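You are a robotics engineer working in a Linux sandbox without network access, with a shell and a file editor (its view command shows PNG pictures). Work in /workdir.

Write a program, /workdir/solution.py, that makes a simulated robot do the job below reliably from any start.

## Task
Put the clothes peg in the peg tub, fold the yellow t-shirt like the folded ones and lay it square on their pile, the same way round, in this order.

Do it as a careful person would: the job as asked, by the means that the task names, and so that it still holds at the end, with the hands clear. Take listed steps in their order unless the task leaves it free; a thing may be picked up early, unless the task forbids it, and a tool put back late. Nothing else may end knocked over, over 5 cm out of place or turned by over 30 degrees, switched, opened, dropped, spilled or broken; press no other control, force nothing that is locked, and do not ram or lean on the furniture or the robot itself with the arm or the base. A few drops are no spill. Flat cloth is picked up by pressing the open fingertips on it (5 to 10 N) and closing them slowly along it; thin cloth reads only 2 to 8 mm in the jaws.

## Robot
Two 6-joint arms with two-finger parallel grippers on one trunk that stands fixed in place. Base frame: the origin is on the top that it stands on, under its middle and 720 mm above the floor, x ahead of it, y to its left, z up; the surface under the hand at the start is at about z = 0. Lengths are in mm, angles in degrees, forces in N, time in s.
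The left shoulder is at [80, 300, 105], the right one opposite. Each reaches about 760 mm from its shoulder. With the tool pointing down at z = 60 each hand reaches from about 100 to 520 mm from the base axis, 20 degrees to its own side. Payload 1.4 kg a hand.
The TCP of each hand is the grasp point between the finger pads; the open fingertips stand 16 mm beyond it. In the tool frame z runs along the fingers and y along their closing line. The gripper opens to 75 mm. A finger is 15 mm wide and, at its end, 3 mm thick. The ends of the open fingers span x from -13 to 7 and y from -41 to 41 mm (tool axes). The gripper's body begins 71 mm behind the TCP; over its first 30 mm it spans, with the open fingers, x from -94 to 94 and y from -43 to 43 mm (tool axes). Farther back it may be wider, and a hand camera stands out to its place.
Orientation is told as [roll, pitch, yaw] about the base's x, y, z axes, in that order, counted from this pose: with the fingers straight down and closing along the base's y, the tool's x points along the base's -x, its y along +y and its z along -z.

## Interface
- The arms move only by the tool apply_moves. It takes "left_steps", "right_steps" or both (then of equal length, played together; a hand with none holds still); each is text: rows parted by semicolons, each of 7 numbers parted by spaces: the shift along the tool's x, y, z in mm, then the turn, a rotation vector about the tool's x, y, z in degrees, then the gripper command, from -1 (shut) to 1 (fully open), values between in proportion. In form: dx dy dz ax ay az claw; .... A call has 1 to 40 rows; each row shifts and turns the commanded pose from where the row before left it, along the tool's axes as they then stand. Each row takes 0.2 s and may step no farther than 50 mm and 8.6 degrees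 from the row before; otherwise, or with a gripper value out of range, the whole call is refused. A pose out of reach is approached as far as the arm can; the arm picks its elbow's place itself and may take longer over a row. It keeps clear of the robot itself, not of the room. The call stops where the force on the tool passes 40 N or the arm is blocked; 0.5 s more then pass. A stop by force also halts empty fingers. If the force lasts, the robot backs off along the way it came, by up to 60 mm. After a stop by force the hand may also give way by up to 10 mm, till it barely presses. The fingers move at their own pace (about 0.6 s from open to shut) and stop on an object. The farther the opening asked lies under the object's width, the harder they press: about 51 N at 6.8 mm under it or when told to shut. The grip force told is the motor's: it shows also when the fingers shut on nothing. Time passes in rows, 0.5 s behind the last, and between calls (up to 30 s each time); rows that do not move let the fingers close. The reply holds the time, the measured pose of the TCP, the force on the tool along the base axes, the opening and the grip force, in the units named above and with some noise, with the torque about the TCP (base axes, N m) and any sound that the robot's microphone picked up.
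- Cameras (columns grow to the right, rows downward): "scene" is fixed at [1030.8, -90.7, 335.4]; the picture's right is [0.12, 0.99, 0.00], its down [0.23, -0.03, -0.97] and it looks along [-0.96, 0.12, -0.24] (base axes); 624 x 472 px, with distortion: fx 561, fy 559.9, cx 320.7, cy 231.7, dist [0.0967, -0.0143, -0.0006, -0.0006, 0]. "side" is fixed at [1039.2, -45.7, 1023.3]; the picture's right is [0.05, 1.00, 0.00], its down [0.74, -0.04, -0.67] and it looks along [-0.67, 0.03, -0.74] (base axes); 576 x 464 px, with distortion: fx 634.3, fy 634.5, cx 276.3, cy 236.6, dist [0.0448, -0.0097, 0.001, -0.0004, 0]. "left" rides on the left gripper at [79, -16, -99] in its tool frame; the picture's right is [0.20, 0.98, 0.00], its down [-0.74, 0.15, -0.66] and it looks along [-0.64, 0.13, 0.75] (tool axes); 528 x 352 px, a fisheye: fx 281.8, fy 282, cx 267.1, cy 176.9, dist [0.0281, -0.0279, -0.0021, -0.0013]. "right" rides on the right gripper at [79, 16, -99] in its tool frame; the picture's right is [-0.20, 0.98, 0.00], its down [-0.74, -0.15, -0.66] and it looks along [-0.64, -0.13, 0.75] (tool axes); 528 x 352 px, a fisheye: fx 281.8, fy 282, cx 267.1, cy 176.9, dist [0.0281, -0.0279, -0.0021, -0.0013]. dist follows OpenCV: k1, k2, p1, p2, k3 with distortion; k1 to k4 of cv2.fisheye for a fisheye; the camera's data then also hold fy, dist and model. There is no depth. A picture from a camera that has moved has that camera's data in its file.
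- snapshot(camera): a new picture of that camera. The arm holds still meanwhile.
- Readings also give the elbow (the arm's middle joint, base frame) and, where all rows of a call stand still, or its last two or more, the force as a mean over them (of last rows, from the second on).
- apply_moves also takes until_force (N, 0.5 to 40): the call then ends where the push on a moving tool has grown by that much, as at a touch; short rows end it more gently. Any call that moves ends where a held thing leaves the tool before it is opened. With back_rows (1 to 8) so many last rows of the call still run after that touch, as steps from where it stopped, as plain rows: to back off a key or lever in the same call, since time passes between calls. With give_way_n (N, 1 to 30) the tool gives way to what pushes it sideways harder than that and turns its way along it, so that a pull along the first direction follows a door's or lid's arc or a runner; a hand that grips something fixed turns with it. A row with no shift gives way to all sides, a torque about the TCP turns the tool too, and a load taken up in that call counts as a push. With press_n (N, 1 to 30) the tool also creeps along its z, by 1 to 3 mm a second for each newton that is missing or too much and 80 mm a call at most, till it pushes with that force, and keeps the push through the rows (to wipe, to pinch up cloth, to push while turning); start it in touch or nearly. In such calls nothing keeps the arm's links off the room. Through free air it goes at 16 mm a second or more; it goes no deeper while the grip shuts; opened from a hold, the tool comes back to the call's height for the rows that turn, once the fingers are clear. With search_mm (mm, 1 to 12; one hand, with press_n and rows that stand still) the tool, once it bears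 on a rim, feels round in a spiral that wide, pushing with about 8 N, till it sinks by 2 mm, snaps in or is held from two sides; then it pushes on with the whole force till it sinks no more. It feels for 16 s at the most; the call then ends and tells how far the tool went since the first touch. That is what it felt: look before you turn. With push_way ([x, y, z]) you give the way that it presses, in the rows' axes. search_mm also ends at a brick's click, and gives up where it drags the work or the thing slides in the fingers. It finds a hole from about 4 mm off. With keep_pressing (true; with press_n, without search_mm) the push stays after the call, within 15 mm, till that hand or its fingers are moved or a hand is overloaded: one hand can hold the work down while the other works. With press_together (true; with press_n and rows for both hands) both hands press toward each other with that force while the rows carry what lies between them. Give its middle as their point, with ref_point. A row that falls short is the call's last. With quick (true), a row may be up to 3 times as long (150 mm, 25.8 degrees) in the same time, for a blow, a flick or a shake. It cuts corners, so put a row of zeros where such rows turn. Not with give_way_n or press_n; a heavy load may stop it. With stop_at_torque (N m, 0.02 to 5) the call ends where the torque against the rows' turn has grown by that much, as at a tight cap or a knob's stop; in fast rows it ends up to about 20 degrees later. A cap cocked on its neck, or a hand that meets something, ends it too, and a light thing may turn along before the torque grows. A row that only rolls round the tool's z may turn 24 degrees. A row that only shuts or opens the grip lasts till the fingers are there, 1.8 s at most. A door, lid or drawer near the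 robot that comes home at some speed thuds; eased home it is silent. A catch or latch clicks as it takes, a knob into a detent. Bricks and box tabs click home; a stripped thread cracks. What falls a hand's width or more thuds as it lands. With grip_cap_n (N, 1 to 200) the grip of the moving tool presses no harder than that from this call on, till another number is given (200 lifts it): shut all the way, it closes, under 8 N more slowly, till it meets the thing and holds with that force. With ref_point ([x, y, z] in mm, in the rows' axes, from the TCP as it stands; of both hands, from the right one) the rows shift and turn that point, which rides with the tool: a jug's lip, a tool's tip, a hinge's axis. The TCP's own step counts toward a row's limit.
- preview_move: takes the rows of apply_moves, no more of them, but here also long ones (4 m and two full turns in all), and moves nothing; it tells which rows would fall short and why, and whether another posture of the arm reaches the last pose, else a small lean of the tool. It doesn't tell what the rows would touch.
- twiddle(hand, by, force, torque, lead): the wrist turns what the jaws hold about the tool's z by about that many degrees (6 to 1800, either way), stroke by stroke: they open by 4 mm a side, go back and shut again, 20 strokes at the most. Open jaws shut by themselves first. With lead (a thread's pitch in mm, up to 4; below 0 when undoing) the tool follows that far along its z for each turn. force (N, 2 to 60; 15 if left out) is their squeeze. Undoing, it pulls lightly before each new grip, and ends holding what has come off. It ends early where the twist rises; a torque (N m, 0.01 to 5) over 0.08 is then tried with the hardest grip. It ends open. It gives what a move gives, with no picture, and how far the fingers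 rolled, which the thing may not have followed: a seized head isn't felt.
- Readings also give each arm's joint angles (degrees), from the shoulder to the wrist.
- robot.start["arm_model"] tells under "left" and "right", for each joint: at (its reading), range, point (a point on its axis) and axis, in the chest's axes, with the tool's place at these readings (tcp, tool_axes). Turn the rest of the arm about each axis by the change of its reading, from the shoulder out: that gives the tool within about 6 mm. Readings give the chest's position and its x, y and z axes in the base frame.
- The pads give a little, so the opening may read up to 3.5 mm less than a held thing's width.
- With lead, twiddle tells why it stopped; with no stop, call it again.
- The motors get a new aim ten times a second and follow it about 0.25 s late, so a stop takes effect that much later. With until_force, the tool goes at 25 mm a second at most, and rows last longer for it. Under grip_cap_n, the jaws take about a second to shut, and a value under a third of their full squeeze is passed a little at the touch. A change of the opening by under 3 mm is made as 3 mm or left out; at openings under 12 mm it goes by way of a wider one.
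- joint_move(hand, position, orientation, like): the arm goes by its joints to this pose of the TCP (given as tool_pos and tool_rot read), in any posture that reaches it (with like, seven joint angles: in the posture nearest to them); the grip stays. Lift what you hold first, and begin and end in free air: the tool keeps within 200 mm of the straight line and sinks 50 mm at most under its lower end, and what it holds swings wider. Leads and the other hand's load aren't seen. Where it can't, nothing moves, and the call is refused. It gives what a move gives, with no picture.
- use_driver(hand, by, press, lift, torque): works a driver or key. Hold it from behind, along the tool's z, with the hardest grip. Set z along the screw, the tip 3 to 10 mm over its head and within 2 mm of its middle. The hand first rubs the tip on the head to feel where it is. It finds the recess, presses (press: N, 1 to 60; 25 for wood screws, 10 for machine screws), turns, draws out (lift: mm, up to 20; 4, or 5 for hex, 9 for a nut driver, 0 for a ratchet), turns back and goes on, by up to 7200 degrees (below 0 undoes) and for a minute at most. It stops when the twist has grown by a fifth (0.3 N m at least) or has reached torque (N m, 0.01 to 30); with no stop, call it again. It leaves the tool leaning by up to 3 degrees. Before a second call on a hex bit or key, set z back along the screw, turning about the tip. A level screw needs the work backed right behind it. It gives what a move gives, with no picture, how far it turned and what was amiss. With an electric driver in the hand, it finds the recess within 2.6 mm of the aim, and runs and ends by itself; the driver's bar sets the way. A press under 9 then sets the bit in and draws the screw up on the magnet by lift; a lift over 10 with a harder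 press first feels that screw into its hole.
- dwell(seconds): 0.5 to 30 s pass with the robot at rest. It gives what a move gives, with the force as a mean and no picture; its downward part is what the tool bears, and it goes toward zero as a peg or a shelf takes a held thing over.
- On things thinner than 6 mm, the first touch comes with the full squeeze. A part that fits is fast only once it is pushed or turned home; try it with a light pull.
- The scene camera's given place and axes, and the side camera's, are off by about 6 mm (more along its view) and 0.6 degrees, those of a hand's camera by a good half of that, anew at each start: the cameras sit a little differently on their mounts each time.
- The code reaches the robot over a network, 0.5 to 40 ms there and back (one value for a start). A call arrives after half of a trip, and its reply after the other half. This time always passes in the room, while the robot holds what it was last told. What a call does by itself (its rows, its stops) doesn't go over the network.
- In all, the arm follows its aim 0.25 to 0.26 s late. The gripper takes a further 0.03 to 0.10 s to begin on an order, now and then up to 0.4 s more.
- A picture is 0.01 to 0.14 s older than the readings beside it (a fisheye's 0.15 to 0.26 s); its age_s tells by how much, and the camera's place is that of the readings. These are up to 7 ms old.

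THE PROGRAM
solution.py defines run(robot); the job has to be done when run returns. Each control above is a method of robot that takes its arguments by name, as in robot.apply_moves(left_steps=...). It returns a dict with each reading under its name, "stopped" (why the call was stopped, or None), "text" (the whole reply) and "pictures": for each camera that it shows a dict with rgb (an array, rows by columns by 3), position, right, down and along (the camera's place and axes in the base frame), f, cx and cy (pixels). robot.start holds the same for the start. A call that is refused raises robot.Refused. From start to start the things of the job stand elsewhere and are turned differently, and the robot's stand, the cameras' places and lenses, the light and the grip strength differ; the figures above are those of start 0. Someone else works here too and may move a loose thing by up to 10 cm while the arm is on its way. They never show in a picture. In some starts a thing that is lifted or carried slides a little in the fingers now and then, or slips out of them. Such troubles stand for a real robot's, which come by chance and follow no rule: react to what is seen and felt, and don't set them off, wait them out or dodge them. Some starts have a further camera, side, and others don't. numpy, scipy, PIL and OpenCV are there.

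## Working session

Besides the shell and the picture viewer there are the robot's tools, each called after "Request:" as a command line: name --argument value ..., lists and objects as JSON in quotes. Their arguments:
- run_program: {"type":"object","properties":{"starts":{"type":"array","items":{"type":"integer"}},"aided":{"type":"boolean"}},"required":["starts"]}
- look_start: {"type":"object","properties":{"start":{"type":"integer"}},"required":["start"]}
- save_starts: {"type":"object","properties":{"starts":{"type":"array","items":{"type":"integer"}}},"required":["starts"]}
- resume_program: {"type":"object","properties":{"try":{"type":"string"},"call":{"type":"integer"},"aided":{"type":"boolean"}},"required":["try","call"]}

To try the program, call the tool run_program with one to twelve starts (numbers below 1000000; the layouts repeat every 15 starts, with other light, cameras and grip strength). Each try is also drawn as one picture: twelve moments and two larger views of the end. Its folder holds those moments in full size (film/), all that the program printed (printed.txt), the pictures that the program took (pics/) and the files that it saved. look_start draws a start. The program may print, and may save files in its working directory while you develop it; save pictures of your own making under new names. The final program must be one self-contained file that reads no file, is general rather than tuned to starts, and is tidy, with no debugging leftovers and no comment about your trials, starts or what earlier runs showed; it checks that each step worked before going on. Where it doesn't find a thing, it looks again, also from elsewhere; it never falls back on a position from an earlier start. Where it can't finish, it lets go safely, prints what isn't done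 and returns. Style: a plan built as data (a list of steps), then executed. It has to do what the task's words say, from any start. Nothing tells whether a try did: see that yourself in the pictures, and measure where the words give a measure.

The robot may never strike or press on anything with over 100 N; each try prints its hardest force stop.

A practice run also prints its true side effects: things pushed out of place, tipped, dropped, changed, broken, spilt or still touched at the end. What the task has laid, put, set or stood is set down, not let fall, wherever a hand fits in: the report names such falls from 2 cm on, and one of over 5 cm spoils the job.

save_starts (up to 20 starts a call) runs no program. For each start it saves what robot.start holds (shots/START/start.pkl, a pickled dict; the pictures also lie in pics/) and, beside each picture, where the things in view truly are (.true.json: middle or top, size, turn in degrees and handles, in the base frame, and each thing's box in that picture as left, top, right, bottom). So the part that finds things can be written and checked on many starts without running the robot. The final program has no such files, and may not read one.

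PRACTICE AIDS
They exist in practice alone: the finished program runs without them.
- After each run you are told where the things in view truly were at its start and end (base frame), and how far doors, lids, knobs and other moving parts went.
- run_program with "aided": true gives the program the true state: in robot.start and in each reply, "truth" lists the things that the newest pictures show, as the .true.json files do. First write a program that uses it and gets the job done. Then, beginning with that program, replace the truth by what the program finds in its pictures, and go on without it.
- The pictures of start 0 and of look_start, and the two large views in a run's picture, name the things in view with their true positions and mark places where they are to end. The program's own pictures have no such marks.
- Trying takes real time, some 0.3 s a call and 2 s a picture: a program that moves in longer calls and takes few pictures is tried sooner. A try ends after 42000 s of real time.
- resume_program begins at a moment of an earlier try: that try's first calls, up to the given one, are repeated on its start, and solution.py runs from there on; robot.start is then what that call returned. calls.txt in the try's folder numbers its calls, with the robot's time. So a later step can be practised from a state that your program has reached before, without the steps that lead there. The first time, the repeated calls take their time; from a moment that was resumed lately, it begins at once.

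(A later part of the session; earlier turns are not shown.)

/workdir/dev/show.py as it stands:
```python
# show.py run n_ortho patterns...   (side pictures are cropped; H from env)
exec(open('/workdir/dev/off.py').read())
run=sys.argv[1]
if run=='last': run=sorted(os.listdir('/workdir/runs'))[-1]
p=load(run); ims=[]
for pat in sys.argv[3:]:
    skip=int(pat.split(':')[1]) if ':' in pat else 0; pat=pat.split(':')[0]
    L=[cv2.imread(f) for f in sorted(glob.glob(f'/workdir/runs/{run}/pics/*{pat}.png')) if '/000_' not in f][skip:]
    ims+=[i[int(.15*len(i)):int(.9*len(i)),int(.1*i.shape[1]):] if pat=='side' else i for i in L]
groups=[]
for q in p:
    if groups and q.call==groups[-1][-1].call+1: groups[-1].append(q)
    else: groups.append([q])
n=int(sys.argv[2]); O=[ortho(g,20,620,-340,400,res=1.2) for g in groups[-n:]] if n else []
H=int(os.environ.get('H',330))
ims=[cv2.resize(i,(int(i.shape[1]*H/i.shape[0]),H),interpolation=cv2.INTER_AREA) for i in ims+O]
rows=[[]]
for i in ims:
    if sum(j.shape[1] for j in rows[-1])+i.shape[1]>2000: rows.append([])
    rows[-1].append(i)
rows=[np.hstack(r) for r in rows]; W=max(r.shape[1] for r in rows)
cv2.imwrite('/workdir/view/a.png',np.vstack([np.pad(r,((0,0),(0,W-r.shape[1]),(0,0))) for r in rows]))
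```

Request:
run_program --starts '[45,51,52,55]' --aided true

```text
start 45: the program ran to its end; ended at 48 s after 51 calls; force stops 0; side effects: none; picture: runs/037_start45/film.png
truly, at the start (base frame, mm): clothes peg middle [438.0, -93.0, 9.0], turned 17.0 degrees; tub top [285.0, -222.0, 4.0], turned 76.0 degrees; yellow t-shirt middle [300.0, 235.0, 26.0], its own corners (two of the hem, then the upper outer ends) [[351.0, 266.0, 6.0], [332.0, 216.0, 2.0], [285.0, 267.0, 1.0], [324.0, 91.0, 7.0]], the middle of its top edge [266.0, 191.0, 2.0], 21% lying open; peg tub middle [285.0, -222.0, 25.0], turned 76.0 degrees; price sign middle [363.0, -535.0, 48.0], turned 90.0 degrees; coin plate middle [415.0, -535.0, 38.0], turned 90.0 degrees; parts block middle [383.0, -535.0, 24.0], turned 90.0 degrees; centre rod middle [310.0, -535.0, 70.0], turned 90.0 degrees; chute plate middle [475.0, -535.0, 35.0], turned 90.0 degrees; dosing wheel middle [213.0, -535.0, 21.0], turned 90.0 degrees; folded yellow t-shirt middle [216.0, 572.0, 31.0], turned 102.0 degrees; folded yellow t-shirt middle [222.0, 584.0, 52.0], turned 101.0 degrees; folded yellow t-shirt middle [220.0, 579.0, 10.0], turned 99.0 degrees; coin box middle [392.0, -661.0, 51.0], turned 105.0 degrees; domed lid middle [248.0, -665.0, 24.0], turned 90.0 degrees
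truly, at the end (base frame, mm): clothes peg middle [438.0, -93.0, 9.0], turned 17.0 degrees; tub top [285.0, -222.0, 4.0], turned 76.0 degrees; yellow t-shirt middle [300.0, 235.0, 26.0], its own corners (two of the hem, then the upper outer ends) [[351.0, 266.0, 6.0], [332.0, 216.0, 2.0], [285.0, 267.0, 1.0], [324.0, 91.0, 7.0]], the middle of its top edge [266.0, 191.0, 2.0], 21% lying open; peg tub middle [285.0, -222.0, 25.0], turned 76.0 degrees; chute plate middle [475.0, -535.0, 35.0], turned 90.0 degrees; price sign middle [363.0, -535.0, 48.0], turned 90.0 degrees; parts block middle [383.0, -535.0, 24.0], turned 90.0 degrees; centre rod middle [310.0, -535.0, 70.0], turned 90.0 degrees

start 51: the program ran to its end; ended at 88 s after 82 calls; force stops 0; side effects: st tee is still touched; picture: runs/037_start51/film.png
truly, at the start (base frame, mm): clothes peg middle [397.0, -127.0, 9.0], turned 177.0 degrees; yellow t-shirt middle [302.0, 233.0, 26.0], its own corners (two of the hem, then the upper outer ends) [[361.0, 239.0, 6.0], [322.0, 202.0, 2.0], [302.0, 268.0, 1.0], [260.0, 93.0, 7.0]], the middle of its top edge [252.0, 208.0, 2.0], 20% lying open; price sign middle [363.0, -535.0, 48.0], turned 90.0 degrees; coin plate middle [415.0, -535.0, 38.0], turned 90.0 degrees; folded yellow t-shirt middle [315.0, 529.0, 52.0], turned 81.0 degrees; folded yellow t-shirt middle [311.0, 531.0, 31.0], turned 82.0 degrees; parts block middle [383.0, -535.0, 24.0], turned 90.0 degrees; centre rod middle [310.0, -535.0, 70.0], turned 90.0 degrees; chute plate middle [475.0, -535.0, 35.0], turned 90.0 degrees; folded yellow t-shirt middle [317.0, 538.0, 10.0], turned 80.0 degrees; dosing wheel middle [213.0, -535.0, 21.0], turned 90.0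 degrees; peg tub middle [140.0, -86.0, 25.0], turned 65.0 degrees; coin box middle [392.0, -661.0, 51.0], turned 105.0 degrees; domed lid middle [248.0, -665.0, 24.0], turned 90.0 degrees
truly, at the end (base frame, mm): clothes peg middle [473.0, -296.0, 13.0], turned -93.0 degrees; tub top [475.0, -292.0, 4.0], turned 89.0 degrees; yellow t-shirt middle [338.0, 86.0, 44.0], its own corners (two of the hem, then the upper outer ends) [[388.0, 1.0, 42.0], [355.0, -33.0, 2.0], [337.0, -94.0, 1.0], [327.0, 284.0, 218.0]], the middle of its top edge [302.0, 90.0, 36.0], 30% lying open; peg tub middle [475.0, -292.0, 25.0], turned 89.0 degrees; folded yellow t-shirt middle [315.0, 529.0, 52.0], turned 81.0 degrees; folded yellow t-shirt middle [311.0, 531.0, 31.0], turned 82.0 degrees; folded yellow t-shirt middle [317.0, 538.0, 10.0], turned 80.0 degrees; centre rod middle [310.0, -535.0, 70.0], turned 90.0 degrees; price sign middle [363.0, -535.0, 48.0], turned 90.0 degrees; coin plate middle [415.0, -535.0, 38.0], turned 90.0 degrees; parts block middle [383.0, -535.0, 24.0], turned 90.0 degrees; dosing wheel middle [213.0, -535.0, 21.0], turned 90.0 degrees
truly, parts that move: window handle turns from 0 (shut) to 90 (open) degrees: 0 at the start, 0 to 0 on the way, 0 at the end

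start 52: the program ran to its end; ended at 74 s after 75 calls; force stops 0; side effects: none; picture: runs/037_start52/film.png
truly, at the start (base frame, mm): clothes peg middle [348.0, -465.0, 9.0], turned -73.0 degrees; tub top [266.0, -316.0, 4.0], turned 75.0 degrees; yellow t-shirt middle [206.0, -28.0, 26.0], its own corners (two of the hem, then the upper outer ends) [[264.0, -13.0, 6.0], [231.0, -56.0, 2.0], [201.0, 6.0, 1.0], [188.0, -173.0, 7.0]], the middle of its top edge [161.0, -61.0, 2.0], 20% lying open; folded yellow t-shirt middle [285.0, 341.0, 52.0], turned 65.0 degrees; folded yellow t-shirt middle [280.0, 337.0, 31.0], turned 66.0 degrees; folded yellow t-shirt middle [287.0, 339.0, 10.0], turned 64.0 degrees; centre rod middle [260.0, -785.0, 70.0], turned 90.0 degrees; dosing wheel middle [163.0, -785.0, 21.0], turned 90.0 degrees; price sign middle [313.0, -785.0, 48.0], turned 90.0 degrees; parts block middle [333.0, -785.0, 24.0], turned 90.0 degrees; coin plate middle [365.0, -785.0, 38.0], turned 90.0 degrees; chute plate middle [425.0, -785.0, 35.0], turned 90.0 degrees; domed lid middle [198.0, -915.0, 24.0], turned 90.0 degrees; peg tub middle [266.0, -316.0, 25.0], turned 75.0 degrees; coin box middle [342.0, -911.0, 51.0], turned 105.0 degrees
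truly, at the end (base frame, mm): clothes peg middle [426.0, -542.0, 13.0], turned -3.0 degrees; tub top [425.0, -541.0, 4.0], turned 91.0 degrees; yellow t-shirt middle [206.0, -28.0, 26.0], its own corners (two of the hem, then the upper outer ends) [[264.0, -13.0, 6.0], [231.0, -56.0, 2.0], [201.0, 6.0, 1.0], [188.0, -173.0, 7.0]], the middle of its top edge [161.0, -61.0, 2.0], 20% lying open; peg tub middle [425.0, -541.0, 25.0], turned 91.0 degrees
truly, parts that move: window handle turns from 0 (shut) to 90 (open) degrees: 0 at the start, 0 to 0 on the way, 0 at the end

start 55: the program ran to its end; ended at 93 s after 85 calls; force stops 0; side effects: st tee is still touched; picture: runs/037_start55/film.png
truly, at the start (base frame, mm): clothes peg middle [374.0, -14.0, 9.0], turned 114.0 degrees; tub top [228.0, -201.0, 4.0], turned 34.0 degrees; yellow t-shirt middle [216.0, 217.0, 26.0], its own corners (two of the hem, then the upper outer ends) [[264.0, 251.0, 6.0], [249.0, 200.0, 2.0], [199.0, 247.0, 1.0], [250.0, 75.0, 7.0]], the middle of its top edge [185.0, 170.0, 2.0], 20% lying open; peg tub middle [228.0, -201.0, 25.0], turned 34.0 degrees; chute plate middle [375.0, -535.0, 35.0], turned 90.0 degrees; coin plate middle [315.0, -535.0, 38.0], turned 90.0 degrees; parts block middle [283.0, -535.0, 24.0], turned 90.0 degrees; price sign middle [263.0, -535.0, 48.0], turned 90.0 degrees; centre rod middle [210.0, -535.0, 70.0], turned 90.0 degrees; dosing wheel middle [113.0, -535.0, 21.0], turned 90.0 degrees; coin box middle [292.0, -661.0, 51.0], turned 105.0 degrees; folded yellow t-shirt middle [173.0, 626.0, 31.0], turned 88.0 degrees; folded yellow t-shirt middle [177.0, 630.0, 52.0], turned 87.0 degrees; folded yellow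 t-shirt middle [179.0, 634.0, 10.0], turned 86.0 degrees
truly, at the end (base frame, mm): clothes peg middle [372.0, -292.0, 13.0], turned 2.0 degrees; tub top [373.0, -291.0, 4.0], turned -1.0 degrees; yellow t-shirt middle [315.0, 59.0, 31.0], its own corners (two of the hem, then the upper outer ends) [[305.0, -57.0, 33.0], [366.0, -33.0, 2.0], [327.0, -68.0, 1.0], [311.0, 289.0, 147.0]], the middle of its top edge [249.0, 67.0, 25.0], 28% lying open; peg tub middle [373.0, -291.0, 25.0], turned -1.0 degrees; folded yellow t-shirt middle [177.0, 630.0, 52.0], turned 87.0 degrees; folded yellow t-shirt middle [173.0, 626.0, 31.0], turned 88.0 degrees; folded yellow t-shirt middle [179.0, 634.0, 10.0], turned 86.0 degrees; price sign middle [263.0, -535.0, 48.0], turned 90.0 degrees; parts block middle [283.0, -535.0, 24.0], turned 90.0 degrees; coin plate middle [315.0, -535.0, 38.0], turned 90.0 degrees; centre rod middle [210.0, -535.0, 70.0], turned 90.0 degrees; chute plate middle [375.0, -535.0, 35.0], turned 90.0 degrees; dosing wheel middle [113.0, -535.0, 21.0], turned 90.0 degrees
```

```bash
cd /workdir; for s in 45 51 52 55; do echo; echo "#### $s"; sed -n '/== report/,$p' runs/037_start$s/log.txt | sed 's/ T \[\[.*//' | cut -c1-230 | tail -22; done
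```

```text
#### 45
== put_peg_in_tub
[31 44s 29+0.8] put_peg_in_tub  |r [336,-197,338] h-99 t63 lv36 F[0,0,0] op75.0
[32 46s 31+1.9] view  |r [275,-248,140] h-100 t25 lv6 F[1,-1,2] op75.0
[34 48s 33+2.0] view  |r [431,-109,140] h-94 t26 lv6 F[-4,-1,-1] op75.0
[36 50s 35+2.0] hover  |r [438,-85,67]e[2,1,2] h18 t6 lv1 F[6,3,2] op60.0
[38 52s 37+1.8] view  |r [434,-112,139] h-82 t25 lv6 F[10,1,4] op60.0
[40 54s 39+2.0] hover  |r [432,-88,63]e[-1,-1,-2] h18 t4 lv1 F[0,1,0] op60.0
[42 56s 41+1.8] view  |r [431,-112,137] h-82 t25 lv6 F[3,0,1] op60.0
[44 58s 43+2.0] hover  |r [432,-87,61]e[-1,0,-4] h18 t3 lv1 F[1,1,0] op60.0
[46 60s 44+1.5] view  |r [435,-113,137] h-75 t25 lv6 F[1,0,0] op60.0
[48 61s 46+1.8] hover  |r [433,-87,62]e[0,0,-3] h18 t4 lv1 F[9,5,3] op60.0
[50 63s 48+1.6] view  |r [432,-113,136] h-76 t25 lv6 F[3,0,1] op60.0
FAILED Traceback (most recent call last):
  File "solution.py", line 1306, in play
    say('==',f.__name__); f(job); save_state(job,f.__name__)
                          ~^^^^^
  File "solution.py", line 1099, in put_peg_in_tub
    peg = hover(job, PEG, peg, lambda peg: [over(peg, 180, z, 60) for z in (130, 65)])
  File "solution.py", line 1074, in hover
    raise Trouble(f"the {kind.name} isn't where it was seen")
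<run_path>.Trouble: the clothes peg isn't where it was seen


#### 51
[71 103s 74+2.2] nip  |l [274,116,-3]e[-5,-3,-4] h-23 t11 lv11 F[1,-3,4] op2.4
[72 130s 77+3.6] hang_by_corner  |l [334,-71,581]e[4,-1,-9] h-65 t98 lv-53 F[1,0,1] op2.2
[74 150s 80+2.7] hang_by_corner  |l [332,285,143]e[2,-5,3] h-1 t16 lv-1 F[4,-2,3] op2.2
== second
[76 161s 82+1.8] overlook  |r [331,-197,336] h-96 t61 lv39 F[1,-1,1] op75.1
[78 171s 83+1.6] nip  |r [310,-123,85]e[0,-2,5] h-6 t12 lv12 F[-3,-1,1] op42.1
[79 175s 84+0.8] nip  |r [310,-122,46]e[-1,-1,4] h-6 t12 lv12 F[0,0,1] op42.1
[80 179s 85+0.7] nip  |r [310,-122,20]e[0,-1,1] h-6 t12 lv12 F[0,0,2] op42.1
[81 191s 87+1.7] nip  |r [311,-114,0]e[-1,-12,-1] h-6 t9 lv9 F[-1,-2,8] op0.3
== diagonal
[82 203s 88+1.8] lay_by_diagonal stopped in row 3 (right hand): the held thing left the tool; the commanded pose is now the measured one stopped in row 3 (right hand): the held thing left the tool; the commanded pose is now the me
FAILED nds.tip("right"), 160, heading)),
    ~~~~~~~~~~~^^^^^^^^^^^^^^^^^^^^^^^^^^^^^^^^^^^^^^^^^^^^^^^^^^^^^^^^^^^^^^^^^^^^^^^^^^^^^^^^^^^^^^^^^^^^^^^^^^^^^^^^^^^
                 level(400)], holding=HANDS, **BRISK)
                 ^^^^^^^^^^^^^^^^^^^^^^^^^^^^^^^^^^^^
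  File "solution.py", line 958, in go_both
    self.go(**dict(zip(HANDS, zip(*pairs))), **options)
    ~~~~~~~^^^^^^^^^^^^^^^^^^^^^^^^^^^^^^^^^^^^^^^^^^^^
  File "solution.py", line 952, in go
    raise Trouble(f"a move was cut short ({self.hands.reading['stopped'] or 'out of reach'})")
<run_path>.Trouble: a move was cut short (stopped in row 3 (right hand): the held thing left the tool; the commanded pose is now the measured one)


#### 52
[60 74s 63+1.9] view  |r [403,-553,133] h-142 t23 lv1 F[2,-2,-1] op75.0
== first
[63 77s 65+1.8] overlook  |l [328,160,335] h88 t62 lv-38 F[0,0,-1] op75.0 |r [358,-228,336] h-106 t61 lv31 F[0,0,2] op75.0
[66 79s 67+1.7] hang_by_corner  |r [277,-477,384] h-42 t57 lv3 F[1,3,-7] op75.0
[69 81s 69+2.5] nip  left hand out of reach, approached as far as the arm can: row 1 (row 1: the arm would meet the other arm; short by 49.0 mm and 4.0 degrees) |l [200,-150,132]e[5,14,48] h-7 t52 lv4 F[0,0,0] op51.9
[71 82s 71+1.7] nip  left hand out of reach, approached as far as the arm can: row 2 (row 2: the arm would meet the other arm; short by 38.0 mm and 2.0 degrees) |l [200,-159,89]e[5,6,42] h-7 t54 lv5 F[1,3,1] op51.9
[75 84s 74+3.0] nip  left hand out of reach, approached as far as the arm can: row 1 (row 1: the arm would meet the other arm; short by 32.0 mm and 1.0 degrees) |l [199,-159,87]e[4,5,63] h-8 t54 lv5 F[1,0,0] op51.9
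FAILED name__)
                          ~^^^^^
  File "solution.py", line 1315, in first
    cloth=job.cloth(); hang_by_corner(job,cloth,cloth.rim[cloth.rim[:,1].argmin()])
                       ~~~~~~~~~~~~~~^^^^^^^^^^^^^^^^^^^^^^^^^^^^^^^^^^^^^^^^^^^^^^
  File "solution.py", line 1178, in hang_by_corner
    heading = job.nip(left=nip)["left"][0]
              ~~~~~~~^^^^^^^^^^
  File "solution.py", line 1004, in nip
    self.go(**ways((15, None, {})), fine=True)
    ~~~~~~~^^^^^^^^^^^^^^^^^^^^^^^^^^^^^^^^^^^
  File "solution.py", line 952, in go
    raise Trouble(f"a move was cut short ({self.hands.reading['stopped'] or 'out of reach'})")
<run_path>.Trouble: a move was cut short (out of reach)


#### 55
[74 92s 78+0.8] nip  |l [253,87,21]e[0,1,0] h-4 t12 lv12 F[0,-1,2] op51.9
[75 109s 80+2.3] nip  |l [255,102,0]e[1,-8,0] h-3 t11 lv11 F[1,-2,7] op2.2
[76 138s 84+3.5] hang_by_corner  |l [318,-69,585]e[5,1,-5] h-64 t96 lv-55 F[0,2,-2] op2.2
[78 162s 86+2.8] hang_by_corner  |l [314,288,141]e[1,-2,1] h-0 t16 lv-2 F[-2,-2,0] op2.2
== second
[80 176s 88+1.8] overlook  |r [336,-198,339] h-100 t60 lv35 F[0,0,2] op75.0
[82 188s 90+1.6] nip  |r [279,-110,81]e[0,1,1] h-27 t12 lv12 F[0,0,2] op42.0
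[83 193s 90+0.7] nip  |r [278,-111,43]e[0,0,0] h-27 t12 lv12 F[0,0,2] op42.0
[84 198s 91+0.8] nip  |r [278,-111,22]e[-1,0,2] h-27 t12 lv12 F[2,0,2] op42.0
[85 211s 93+1.7] nip  |r [267,-131,1]e[-20,-36,0] h-27 t3 lv3 F[-3,-10,16] op0.0
FAILED owest_corner
    return job.nip(right=corner_nip(job, "right", cloth, corner, 28))["right"][0]
           ~~~~~~~^^^^^^^^^^^^^^^^^^^^^^^^^^^^^^^^^^^^^^^^^^^^^^^^^^^
  File "solution.py", line 1005, in nip
    self.go(**ways((2, None, dict(press=force - 1, rows=2)), (1, 12, dict(press=force, rows=3)), (0, 4, dict(press=force))),
    ~~~~~~~^^^^^^^^^^^^^^^^^^^^^^^^^^^^^^^^^^^^^^^^^^^^^^^^^^^^^^^^^^^^^^^^^^^^^^^^^^^^^^^^^^^^^^^^^^^^^^^^^^^^^^^^^^^^^^^^^
            holding=nips, fine=True, touching=True)
            ^^^^^^^^^^^^^^^^^^^^^^^^^^^^^^^^^^^^^^^
  File "solution.py", line 955, in go
    raise Trouble(f"the {hand} hand holds no cloth")
<run_path>.Trouble: the right hand holds no cloth
```

```bash
cd /workdir; cat dev/old/lib4.py | cut -c1-260; python3 dev/show.py 037_start55 2 side scene 2>&1 | tail -2
```

```text
def inward(a,b_,d):
    v=(b_-a)[:2]; return a[:2]+v/np.linalg.norm(v)*d
def ang(v): return np.degrees(np.arctan2(v[1],v[0]))
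def unit(a): return np.array([np.cos(np.radians(a)),np.sin(np.radians(a))])
def pinch(b,grabs,op=40,force=6,z=0,over=110,tilt=None):
    up={};down={}
    for h,(xy,hd) in grabs.items():
        p,t=tipway(b,h,xy,hd,z); r=np.linalg.norm(np.array(xy[:2])-BASE[h]); k=np.interp(r,[180,420,560],[1.1,.55,.35])
        up[h]=[W(p+[0,0,over],hd,t,G(op)),W(p+[0,0,45],hd,t)]
        lo=p-[0,0,force/k]
        down[h]=[W(p+[0,0,8],hd,t),W(lo,hd,t),W(lo-[0,0,.4]),W(lo)]+[W(lo-[0,0,.4*(i%2==0)],g=G(o)) for i,o in enumerate(list(np.arange(op-8,11,-8))+[0,0,0])]
    b.go('over',**up)
    b.go('pinch',**down,sync=False,speed=25)
```

View /workdir/view/a.png

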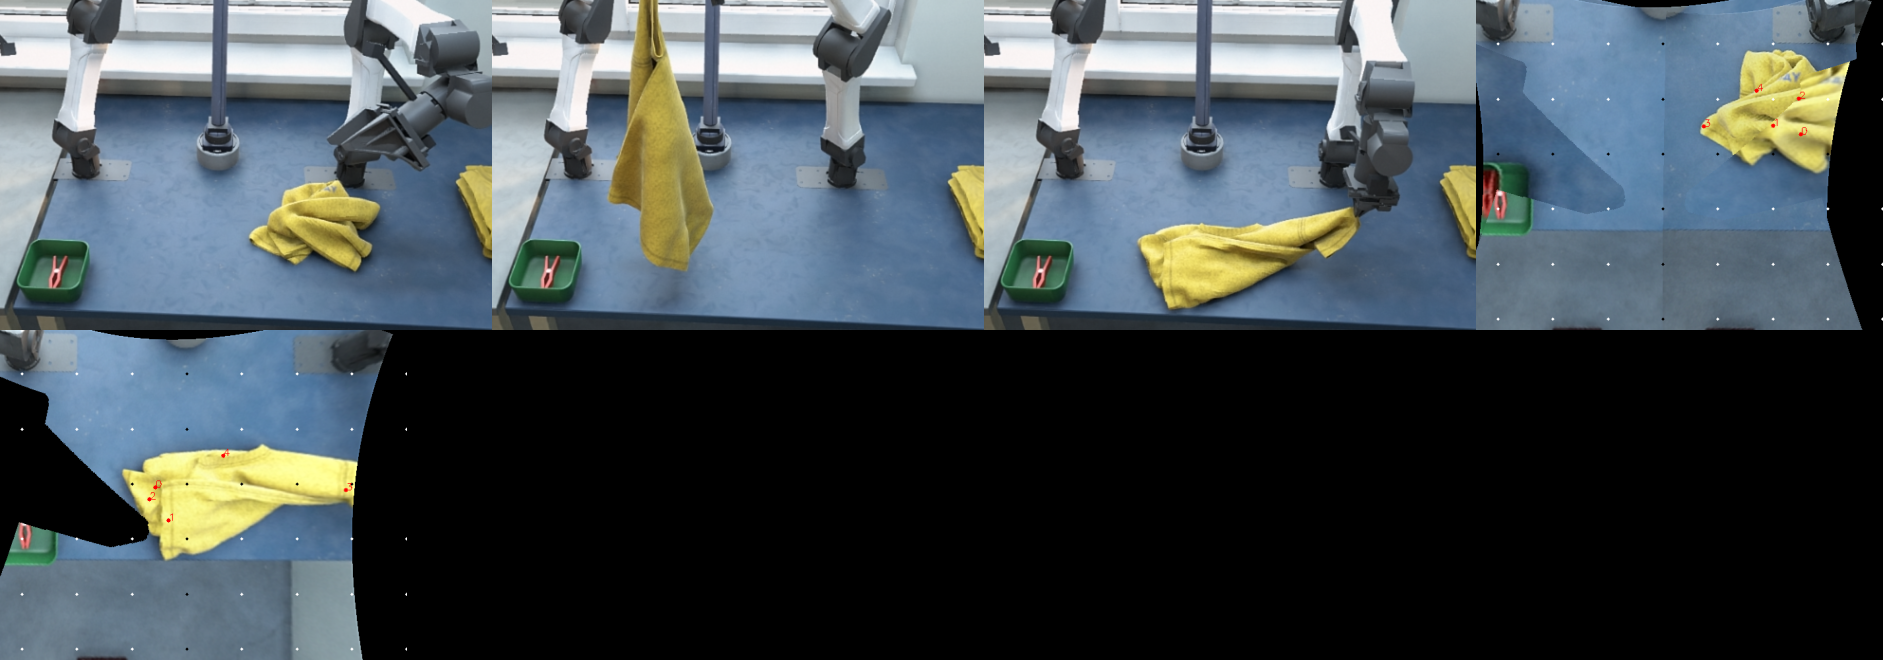

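```bash
cd /workdir; ls -lt dev/old | head -8; cut -c1-250 dev/old/e9.py | head -90; grep -n "def nip" -A22 dev/old/*.py dev/old/src1/*.py | cut -c1-250 | tail -60
```

```text
total 140
drwxr-xr-x 2 agent agent 4096 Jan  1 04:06 src1
-rw-r--r-- 1 agent agent 8059 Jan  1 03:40 e13.py
-rw-r--r-- 1 agent agent 6870 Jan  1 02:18 e12.py
-rw-r--r-- 1 agent agent 9377 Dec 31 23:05 e11.py
-rw-r--r-- 1 agent agent 1196 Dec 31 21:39 e10.py
-rw-r--r-- 1 agent agent 2356 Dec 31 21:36 poses2.py
-rw-r--r-- 1 agent agent 2566 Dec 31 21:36 poses.py
def run(robot):
    b=Bot(robot); b.log('start')
    peg_and_tub(b)
    b.go('cap',right=[W(q=PARK['right'])],grip_cap_n=200)
    c=b.corner(3); m=np.array(b.shirt()['centre']); xy=inward(c,m,20)
    pinch(b,{'left':(xy,near_heading('left',xy,ang(m-c)-50,pref=azim('left',xy)-10))},op=40)
    hd=b.ang('left')[0]
    b.go('lift',left=[W((*xy,150),hd),W((xy[0],xy[1]+20,400),'r',60),W((330,-130,570),'r',100)],tail=2)
    b.snap('side','scene')
    b.go('lay',left=[W((330,-60,470),'r',80),W((330,250,160),-30,30)],tail=1)
    look(b,'right'); b.snap('side')
    c=b.corner(1); xy=inward(c,np.array([330,100,0]),22)
    pinch(b,{'right':(xy,azim('right',xy))},op=36)
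    b.go('lift',right=[W((*xy,100),'r'),W((300,-240,410),10,65)],left=[W((330,250,180),-30,30),W((300,240,410),-10,65)],tail=2)
    b.snap('side','scene')
    b.go('lay',right=[W((340,-240,340),10,55),W((510,-240,110),10,25)],left=[W((340,240,340),-10,55),W((510,240,110),-10,25)])
    b.go('open',left=[W((510,240,60),-10,25),W(g=1),W((500,260,170),-10,25)])
    look(b,'left'); b.snap('side')
dev/old/e13.py:55:def nip(job,grabs,opening=40,depth=26,ln=12,force=8,tilt=0):
dev/old/e13.py-56-    """grabs: hand -> (edge point, heading, side): the cloth lies toward heading+90*side"""
dev/old/e13.py-57-    hands=job.hands; T={h:bent_tilt(hands.arms[h],at_height(e,50),hd,ln*sd,tilt) for h,(e,hd,sd) in grabs.items()}
dev/old/e13.py-58-    def W(z,op=opening,**k):
dev/old/e13.py-59-        out={}
dev/old/e13.py-60-        for h,(e,hd,sd) in grabs.items():
dev/old/e13.py-61-            xy=np.array(e)+unit(hd+90*sd)*(depth-op/2-2)
dev/old/e13.py-62-            out[h]=TW((*xy,z+(op/2+2)*np.sin(np.radians(ln))+7*np.sin(np.radians(T[h]))),hd,T[h],ln*sd,opening=op,**k)
dev/old/e13.py-63-        return out
dev/old/e13.py-64-    go=lambda L,**k:hands.move({h:[w[h] for w in L] for h in grabs},**k)
dev/old/e13.py-65-    go([W(120),W(75)],**FAST); go([W(38)]); go([W(15)],fine=True)
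dev/old/e13.py-66-    go([W(2,press=force-1,rows=2),W(1,12,press=force,rows=3),W(0,4,press=force)],fine=True,touching=True)
dev/old/e13.py-67-    return T
dev/old/e13.py-68-def half3(job):
dev/old/e13.py-69-    hands=job.hands; yl,yr=122,-88; yc=(yl+yr)/2; s=(yl-yr)/2-20; xg=510
dev/old/e13.py-70-    nip(job,{'left':((xg,yl),0,-1),'right':((xg,yr),0,1)})
dev/old/e13.py-71-    def W(x,z,ln,roll,t=0,y=5,s=s): return (TW((x,y+s,z),0,t,-ln,roll),TW((x,y-s,z),0,t,ln,-roll))
dev/old/e13.py-72-    both(job,[W(505,70,25,15,20,y=10),W(495,150,45,45,25),W(470,205,50,75,30)],speed=150,rest=2); snap(hands,'scene')
dev/old/e13.py-73-    xn=corner(4)[0]-20; say('neck top',xn); y=corner(4)[1]; xf=xn+245; R=241-28
dev/old/e13.py-74-    A=lambda a,k=1:(xf+R*np.cos(np.radians(a)),R*np.sin(np.radians(a))*k+18)
dev/old/e13.py-75-    both(job,[W(*A(105,.85),50,105,20,y),W(*A(130,.8),50,130,5,y)],speed=150); snap(hands,'side')
dev/old/e13.py-76-    both(job,[W(*A(160,.7),50,155,0,y),W(*A(180),50,165,0,y)],speed=150); snap(hands,'side')
dev/old/e13.py-77-    both(job,[(Way(opening=20),)*2,W(xf-R,50,50,165,0,y,s+40),W(xf-R+30,150,30,120,0,y,s+80)],speed=200)
```

```bash
cd /workdir; cut -c1-280 dev/old/e11.py; cut -c1-280 dev/old/e12.py
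```

```text
LOOK=[-15,-12,93,74,31,78]
PARK=[-45,-20,70,70,90,0]
CALIB=[[-4,13,39,36,34,-103],[20,28,30,80,94,-107],[17,10,79,83,99,-88],[60,-29,120,72,146,-109],[52,-36,84,59,124,110],[-77,0,59,84,67,95],[-4,30,65,81,49,96],LOOK]
FAST=dict(quick=True,speed=500)
class XJob:
    def __init__(s,robot): s.hands=Hands(robot)
def survey(job):
    hands=job.hands
    hands.move({h:[Way(hands.tip(h)+[0,0,130],hands.heading(h))] for h in HANDS})
    pics=[]
    for q in CALIB:
        hands.move({h:[Way(joints=q)] for h in HANDS},rest=2,**FAST)
        pics+=[hands.picture(h) for h in HANDS]
    say(calibrate(hands.arms,pics)); job.pics=pics[::-1][:4]; top_png('start',job.pics)
def near(hands,h,xy,hd,period=180,pref=0):
    a=hands.arms[h].azimuth(xy)+pref
    return a+wrap(hd-a,period)
def peg(job):
    hands=job.hands; h='right'; P=THINGS['clothes peg']; T=THINGS['peg tub']
    p=np.array(P['centre'])[:2]; hd=near(hands,h,p,P['yaw'])
    hands.move({h:[Way((*p,140),hd,0,55)]},**FAST); hands.move({h:[Way((*p,40),hd)]})
    hands.move({h:[Way((*p,4),hd)]},fine=True,speed=120)
    hands.move({h:[Way(opening=0)]},grip_cap_n=15,touching=True)
    t=np.array(T['centre'])[:2]; hd2=near(hands,h,t,T['yaw'],90)
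    hands.move({h:[Way((*p,90),hd),Way((*t,90),hd2)]})
    hands.move({h:[Way((*t,10),hd2)]},fine=True,speed=120)
    hands.move({h:[Way(opening=45),Way((*t,90),hd2)]})
    ypark=-305 if THINGS['yellow t-shirt']['centre'][1]>100 else -530
    if t[1]>ypark+20:
        d=56*unit(hd2+90); g=t+d; goal=np.array([np.clip(t[0],270,380),ypark])+d
        hands.move({h:[Way((*g,90),hd2,0,30)]}); hands.move({h:[Way((*g,28),hd2)]},fine=True)
        hands.move({h:[Way(opening=0)]},grip_cap_n=25,touching=True)
        hands.move({h:[Way((*g,38),hd2),Way((*goal,38),hd2),Way((*goal,27),hd2)]},speed=150,touching=True)
        hands.move({h:[Way(opening=30),Way((*goal,120),hd2)]},grip_cap_n=200)
    else: hands.move({h:[Way((*t,120),hd2)]},grip_cap_n=200)
    hands.move({h:[Way(joints=LOOK,opening=75)]},**FAST)
def pinch(job,grabs,opening=30,force=8,z=0,idle={}):
    hands=job.hands
    W=lambda f:{h:f(h,np.array(xy[:2]),hd) for h,(xy,hd) in grabs.items()}
    hands.move(W(lambda h,xy,hd:[Way((*xy,z+110),hd,0,opening),Way((*xy,z+35),hd)]),**FAST)
    k=lambda h,xy:np.interp(hands.arms[h].radius(xy),[180,420,540],[1.1,.55,.33])
    hands.move(W(lambda h,xy,hd:[Way((*xy,z+12),hd)]),fine=True)
    hands.move(W(lambda h,xy,hd:[Way((*xy,z+2),hd,press=force,rows=2),Way(),Way(opening=0)]),fine=True,touching=True)
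    say('pinched',{h:hands.opening(h) for h in grabs})
def depth_map(pics):
    y,u=yellow_from_above(pics); return ndimage.distance_transform_edt(y)*CELL
def spot(depth,tip,hd,opening=30,margin=6):
    c=np.array(tip[:2])+np.stack(np.meshgrid(np.arange(-70,71,2),np.arange(-70,71,2)),-1).reshape(-1,2)
    ok=np.min([sample(depth,c+a*unit(hd)+b*unit(hd+90)) for a in(-6,6) for b in(-opening/2-2,opening/2+2)],0)>=margin
    c=c[ok]; return c[np.argmin(np.linalg.norm(c-tip[:2],axis=1))]
def look(job,name,hs=HANDS):
    hands=job.hands; hands.move({h:[Way(joints=LOOK,opening=75)] for h in hs},rest=2,**FAST)
    job.pics=[hands.picture(h) for h in hs]; top_png(name,job.pics); snap(hands,'side')
def first(job):
    hands=job.hands; d=depth_map(job.pics); tip=corner(3); h='left'
    hd=near(hands,h,tip,bearing(np.array(THINGS['yellow t-shirt']['centre'])-tip)); xy=spot(d,tip,hd); say('spot',I(xy),I(tip),hd)
    hands.move({'right':[Way(joints=PARK)]},**FAST)
    pinch(job,{h:(xy,hd)})
    hands.move({h:[Way((*xy,120),hd)]})
def hang(job):
    hands=job.hands; h='left'
    hands.move({h:[Way((330,0,350),None,40),Way((330,-110,570),None,90)]},speed=400,quick=True); snap(hands,'side','scene')
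def band(job):
    hands=job.hands; h='left'
    hands.move({h:[Way((330,-60,470),None,70),Way((340,120,300),None,30),Way((350,330,130),None,0)]},speed=300,quick=True); snap(hands,'side','scene')
    look(job,'band',['right'])
def second(job):
    hands=job.hands; d=depth_map(job.pics); tip=corner(1); h='right'
    hd=near(hands,h,tip,bearing(hands.tip('left')-tip)); xy=spot(d,tip,hd); say('spot',I(xy),I(tip),hd)
    pinch(job,{h:(xy,hd)})
    job.span=490
def diagonal(job):
    hands=job.hands; y=40; s=job.span/2-12
    hands.move({'left':[Way((340,y+s,200),None,0),Way((300,y+s,400),None,60)],'right':[Way((340,y-s,200),hands.heading('right'),0),Way((300,y-s,400),None,60)]},speed=300,quick=True); snap(hands,'side','scene')
def release(job,hs=HANDS,up=90,opening=45):
    hands=job.hands
    hands.move({h:[Way(opening=opening),Way(hands.tip(h)+[0,0,up],hands.heading(h))] for h in hs},speed=400,quick=True)
def lay12(job):
    hands=job.hands; s=178; y=20
    W=lambda x,z,t:{'left':Way((x,y+s,z),-30,t),'right':Way((x,y-s,z),30,t)}
    ws=[W(510,420,60),W(500,340,50),W(330,130,10),W(170,15,0)]
    hands.move({h:[w[h] for w in ws] for h in HANDS},speed=300,quick=True); snap(hands,'side')
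    release(job); look(job,'laid')

def both(job,keys,speed=300,**k):
    assert job.hands.move({h:[w[i] for w in keys] for i,h in enumerate(HANDS)},speed=speed,quick=True,**k)
def pair(x,z,t,s,y=20,hd=None): return (Way((x,y+s,z),hd if hd is None else -hd,t),Way((x,y-s,z),hd,t))
def diag12(job):
    hands=job.hands
    pinch(job,{'left':((182,172),-85),'right':((522,90),25)})
    both(job,[(Way((200,200,100),-70,0),Way((500,50,100),25,0)),(Way((280,290,300),None,30),Way((420,-170,300),None,30)),pair(300,450,70,280)]); snap(hands,'side','scene')
def lay_away(job):
    both(job,[pair(220,450,70,280),pair(260,330,40,280),pair(400,130,10,280),pair(510,15,0,280)]); snap(job.hands,'side')
    release(job); look(job,'laid')

def lay_toward(job):
    both(job,[pair(520,450,70,272),pair(510,360,50,272),pair(370,150,10,272),pair(220,15,0,272,y=0)]); snap(job.hands,'side')
    release(job); look(job,'laid')
def lay_away(job):
    hands=job.hands; s=255; y=40
    both(job,[pair(250,450,66,s,y)],rest=4,speed=150); snap(hands,'scene')
    both(job,[pair(255,400,58,s,y),pair(310,340,45,s,y),pair(420,240,30,s,y),pair(520,150,20,s,y),pair(530,130,20,s-25,y)],speed=200); snap(hands,'side')
    both(job,[(Way((510,y+s-40,40),None,0),Way((500,y-s+25,130),None,20))],speed=200)
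    release(job,['left']); look(job,'laid',['left'])
def tauten(job,x,z,t,y,s):
    hands=job.hands
    for _ in range(6):
        both(job,[pair(x,z,t,s,y)],touching=True,speed=150)
        got=norm(hands.tip('left')-hands.tip('right'))/2; say('half span',s,got)
        if s-got>9: break
        s+=12
    job.s=got-2; return got
def side12(job):
    hands=job.hands
    pinch(job,{'left':((340,62),-55)})
    both(job,[(Way((330,150,150),-45,0),Way((440,-180,180),None,15)),(Way((380,210,330),None,40),Way((400,-160,330),None,40)),pair(420,520,90,190,30)],speed=250)
    tauten(job,420,520,90,30,200); snap(hands,'side','scene')
def lay_flap(job):
    hands=job.hands; s=197; y=20
    both(job,[pair(555,470,80,s,y)],rest=4,speed=150)
    both(job,[pair(555,390,60,s,y),pair(495,335,50,s,y),pair(380,220,25,s,y),pair(280,120,5,s,y),pair(215,60,0,s,y)],speed=180); snap(hands,'side')
    both(job,[(Way((245,y+s-3,45),-10),Way((245,y-s+3,62),10)),(Way((270,y+s-5,14),-10),Way((290,y-s+5,14),10))],speed=120); snap(hands,'side')
    release(job); look(job,'laid')

def tpair(x,z,t,s,y,d,dx=0): return (Way((x+dx,y+s,z+d),None,t+(5 if z>300 else 0)),Way((x,y-s,z),None,t))
def tip12(job):
    hands=job.hands
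    pinch(job,{'left':((309,-26),-42)})
    both(job,[(Way((300,60,180),-45,0),Way((440,-180,150),None,15)),(Way((380,140,400),None,50),Way((400,-160,310),None,40)),tpair(420,420,65,152,0,102)],speed=250,rest=3)
    snap(hands,'side','scene')
def lay_tip(job):
    hands=job.hands; s=150; y=-20; d=102
    both(job,[tpair(555,420,65,s,y,d)],rest=4,speed=150)
    both(job,[tpair(555,390,60,s,y,d),tpair(495,335,50,s,y,d),tpair(380,220,25,s,y,d),tpair(280,120,5,s,y,d),tpair(215,60,0,s,y,d)],speed=180); snap(hands,'side')
    both(job,[(Way((310,y+s,125),None),Way((255,y-s+3,50),None)),(Way((365,y+s-2,20),None),Way((280,y-s+5,14),None))],speed=120); snap(hands,'side')
    release(job); look(job,'laid')
def pinch2(job,grabs,opening=30,force=8,z=0,n=2,**opt):
    hands=job.hands
    W=lambda f:{h:f(h,np.array(xy[:2]),hd) for h,(xy,hd) in grabs.items()}
    hands.move(W(lambda h,xy,hd:[Way((*xy,z+110),hd,0,opening),Way((*xy,z+35),hd)]),rest=1,**FAST)
    hands.move(W(lambda h,xy,hd:[Way((*xy,z+12),hd)]),fine=True)
    hands.move(W(lambda h,xy,hd:[Way((*xy,z+3),hd,press=force-1,rows=2),Way((*xy,z+1),hd,press=force,opening=0)]),fine=True,touching=True,**opt)
    for i in range(n): hands.move(W(lambda h,xy,hd:[Way((*xy,z+1+(i+1)%2),hd,press=force)]),fine=True,touching=True)
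def sleeves(job):
    hands=job.hands; h='left'
    pinch2(job,{h:((515,75),-50)})
    hands.move({h:[Way((490,75,50),-60),Way((440,75,75),-70),Way((390,75,55),-70),Way((360,75,18),-70)]},speed=150); release(job,[h])
    pinch2(job,{h:((218,150),-90)},z=5)
    hands.move({h:[Way((235,145,50),-90),Way((300,130,25),-90)]},speed=150); release(job,[h]); look(job,'strip')
def half(job):
    hands=job.hands
    pinch2(job,{'left':((420,-135),-10),'right':((250,-150),0)},opening=40,z=3)
    P=lambda y,z,t:(Way((420,y+15,z),-10),Way((250,y,z),25*t,t*25))
    both(job,[P(-120,60,0),P(-10,140,.7),P(80,110,1.3),P(165,30,1.6)],speed=150); snap(hands,'side')
    release(job); look(job,'half')
def tilt_lay(job):
    hands=job.hands; x=255; yl=245; yr=-225
    P=lambda d,zl,zr,e=0:(Way((x+d,yl-e,zl),None,np.interp(zl,[60,270],[0,40])),Way((x+d,yr,zr),None,np.interp(zr,[60,450],[0,64])))
    both(job,[P(0,280,455)],rest=4,speed=150); snap(hands,'scene')
    both(job,[P(10,245,420),P(70,180,355),P(160,90,265),P(230,25,195,10)],speed=200); snap(hands,'side')
    both(job,[(Way(opening=45),Way((520,yr+20,130),None,20)),(Way((x+230,yl,120),None,10),Way((525,yr+30,100),None,20))],speed=200)
    release(job,['right']); look(job,'laid')
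def spair(x,z,s,y=0,out=None):
    o=np.interp(z,[40,220,400,480],[.1,28,62,80]) if out is None else out
    return (Way((x,y+s,z),-90,out=o),Way((x,y-s,z),90,out=o))
def shoulders(job):
    hands=job.hands
    pinch2(job,{'left':((452,148),-132),'right':((256,-8),75)},n=0,z=1)
    both(job,[(Way((440,165,110),-120,out=10),Way((280,-30,110),80,out=5)),spair(400,300,135,30),spair(480,480,135)],speed=300)
    s=140
    for _ in range(5):
        both(job,[spair(480,480,s)],touching=True,speed=150)
        got=norm(hands.tip('left')-hands.tip('right'))/2; say('half span',s,got)
        if s-got>7: break
        s+=10
    job.s=got-2; snap(hands,'side','scene')
def lay_x(job):
    hands=job.hands; s=job.s
    both(job,[spair(555,470,s)],rest=4,speed=150)
    both(job,[spair(555,420,s),spair(490,340,s),spair(350,205,s),spair(200,65,s),spair(135,16,s)],speed=200); snap(hands,'side')
    release(job,opening=30); look(job,'laid')
def bpair(x,z,s,hd,y=0):
    o=np.interp(z,[40,220,400,480],[.1,28,62,80])
    return (Way((x,y+s,z),-hd,out=o),Way((x,y-s,z),hd,out=o))
def lay_b(job):
    hands=job.hands; s=job.s; y=22
    both(job,[bpair(555,480,s,115,y)],rest=4,speed=150); snap(hands,'side')
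    both(job,[bpair(555,440,s,115,y),bpair(490,370,s,125,y),bpair(350,235,s,135,y),bpair(200,95,s,135,y)],speed=200); snap(hands,'side')
    both(job,[bpair(130,35,s,130,y),bpair(100,16,s,125,y)],speed=200)
    release(job,opening=30); look(job,'laid')
def mask(job):
    y,u=yellow_from_above(job.pics); lab,n=ndimage.label(y); k=lab[tuple(np.int32(to_cells((250,0))))]
    return lab==k
def half_x(job):
    hands=job.hands; m=mask(job); P=GRID[m]
    xn=np.percentile(P[:,0],.3); row=P[abs(P[:,0]-490)<10]; yl,yr=row[:,1].max(),row[:,1].min(); say('neck',xn,'edges',yl,yr,'far',P[:,0].max())
    xg=505; g=xn+485-xg; xf=xn+18+g; job.xn=xn; job.y0=(yl+yr)/2
    pinch2(job,{'left':((xg,yl-10),-15),'right':((xg,yr+10),15)},n=0)
    L=(xg-xf)/2
    W=lambda x,z,t,hd:(Way((x,yl-16,z),-hd,t),Way((x,yr+16,z),hd,t))
    both(job,[W(xg-35,70,5,15),W(xg-L*.7,L*.75,25,15),W(xg-L*1.2,L*.72,30,15),W(xf+45,70,25,10),W(xf,22,20,10)],speed=200); snap(hands,'side')
    release(job,opening=30); look(job,'half')
def sleeves2(job):
    hands=job.hands
    pinch2(job,{'left':((512,140),-125),'right':((243,-66),88)},n=0,z=1)
    both(job,[(Way((480,185,110),-110,out=15),Way((270,-90,110),88,out=5)),spair(400,300,170,20),spair(480,470,175)],speed=300)
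    s=185
    for _ in range(5):
        both(job,[spair(480,470,s)],touching=True,speed=150)
        got=norm(hands.tip('left')-hands.tip('right'))/2; say('half span',s,got)
        if s-got>7: break
        s+=10
    job.s=got-2; snap(hands,'side')
def lay_c(job):
    hands=job.hands; s=job.s; y=0
    both(job,[bpair(555,460,s,90,y)],rest=4,speed=150)
    both(job,[bpair(555,420,s,90,y),bpair(490,350,s,90,y),bpair(350,215,s,90,y),bpair(220,100,s,95,y)],speed=200); snap(hands,'side')
    both(job,[bpair(160,60,s,110,y),bpair(160,14,s,110,y)],speed=200); snap(hands,'side')
def fold_sleeves(job):
    hands=job.hands; s=job.s; x=160; u=110; R=s-u
    W=lambda sg,d,z,hd=110,o=.1:Way((x,sg*d,z),-sg*hd,out=o)
    both(job,[(W(1,s-20,R*.6),W(-1,s-20,R*.6)),(W(1,u+20,R,o=20),W(-1,u+20,R,o=20)),(W(1,u-R*.6,R*.7,o=30),W(-1,u+30,R,o=10)),(W(1,u-R+4,22,o=30),W(-1,u+30,R,o=10))],speed=150); snap(hands,'side')
    both(job,[(Way(opening=30),Way()),(W(1,u-R+40,100,o=30),Way()),(W(1,150,170,90,o=20),Way())],speed=250)
    both(job,[(Way(),W(-1,u-R*.6,R*.7,o=30)),(Way(),W(-1,u-R+4,26,o=30))],speed=150)
    release(job,['right'],opening=30); look(job,'sleeves')
def let_go(job):
    release(job,opening=35); look(job,'flat')
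def lean(tip,hd,bear,deg):
    w=Way(tip,hd); w.lean=(bear,deg); return w
def hems(job):
    hands=job.hands; m=mask(job); P=GRID[m]
    row=P[abs(P[:,0]-490)<10]; yl,yr=row[:,1].max(),row[:,1].min(); mid=P[abs(P[:,0]-330)<10][:,1]; y0=(mid.max()+mid.min())/2; job.y0=y0; say('edges',yl,yr,y0)
    xg=500; yc=(yl+yr)/2; s=(yl-yr)/2-10
    pinch2(job,{'left':((xg,yc+s),-12),'right':((xg,yc-s),12)},n=0)
    W=lambda u,z,d:(lean((xg,yc+u,z),-10,-90,d),lean((xg,yc-u,z),10,90,d))
    both(job,[W(s-18,38,8),W(112,56,20),W(75,42,28),W(56,16,30)],speed=120); snap(hands,'side')
    both(job,[(Way(opening=22),)*2,W(75,60,28),W(130,130,10)],speed=250)
    look(job,'hems')
def sleeves3(job):
    hands=job.hands; m=mask(job); d=ndimage.distance_transform_edt(m)*CELL; y0=job.y0; G={}
    for h,sg in zip(HANDS,(1,-1)):
        P=GRID[(d>=17)&(GRID[...,0]<300)]; G[h]=P[np.argmax(sg*P[:,1]+.25*P[:,0])]
    say(G,y0)
    pinch2(job,{'left':(G['left'],25),'right':(G['right'],-25)},n=0)
    f=122
    def W(h,a,z=None,d=0):
        sg=1 if h=='left' else -1; R=sg*(G[h][1]-y0)-f
        return lean((G[h][0],y0+sg*(f+R*a),R*.9*np.sqrt(1-a*a)**1.3 if z is None else z),sg*np.interp(a,[0,1],[0,25]),-90*sg,d)
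    l,r=HANDS
    both(job,[(W(l,.7),W(r,.7)),(W(l,0,d=15),W(r,0,d=15)),(W(l,-.6,d=28),W(r,0,d=15)),(W(l,-1,20,30),W(r,0,d=15))],speed=140); snap(hands,'side')
    both(job,[(Way(opening=25),Way()),(W(l,-.7,90,30),Way()),(W(l,.6,170,10),W(r,-.6,d=28)),(Way(),W(r,-1,24,30)),(Way(),Way(opening=25)),(Way(),W(r,-.7,90,30))],speed=200)
    look(job,'strip')
def sleeve_r(job):
    hands=job.hands; h='right'; g=np.array([200,-208]); f=-108; R=f-g[1]
    pinch2(job,{h:(g,-25)},n=0)
    W=lambda a,z=None,d=0:lean((g[0],f-R*a,R*.9*np.sqrt(1-a*a)**1.3 if z is None else z),-np.interp(a,[0,1],[0,25]),90,d)
    hands.move({h:[W(.7),W(0,d=15),W(-.6,d=28),W(-1,24,30),Way(opening=25),W(-.7,90,30)]},speed=160,quick=True)
    look(job,'strip')
def half2(job):
    hands=job.hands; m=mask(job); P=GRID[m]
    xn=np.percentile(P[:,0],.3); row=P[abs(P[:,0]-510)<10]; yl,yr=row[:,1].max(),row[:,1].min(); say('neck',xn,'edges',yl,yr,'far',P[:,0].max())
    top=P[abs(P[:,0]-xn-70)<10]; yt=(top[:,1].max()+top[:,1].min())/2; yc=(yl+yr)/2; s=(yl-yr)/2-12
    xg=515; xf=2*(xn+238)-xg-12
    pinch2(job,{'left':((xg,yc+s),-10),'right':((xg,yc-s),10)},n=0,opening=40,z=1)
    L=(xg-xf)/2
    def W(x,z,t):
        y=np.interp(x,[xf,xg],[yt,yc]); return (Way((x,y+s-4,z),-5,t),Way((x,y-s+4,z),5,t))
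    both(job,[W(xg-35,70,5),W(xg-L*.7,L*.75,25),W(xg-L*1.2,L*.72,35),W(xf+45,75,35),W(xf,30,30)],speed=200); snap(hands,'side')
    release(job,opening=30); look(job,'half')
```

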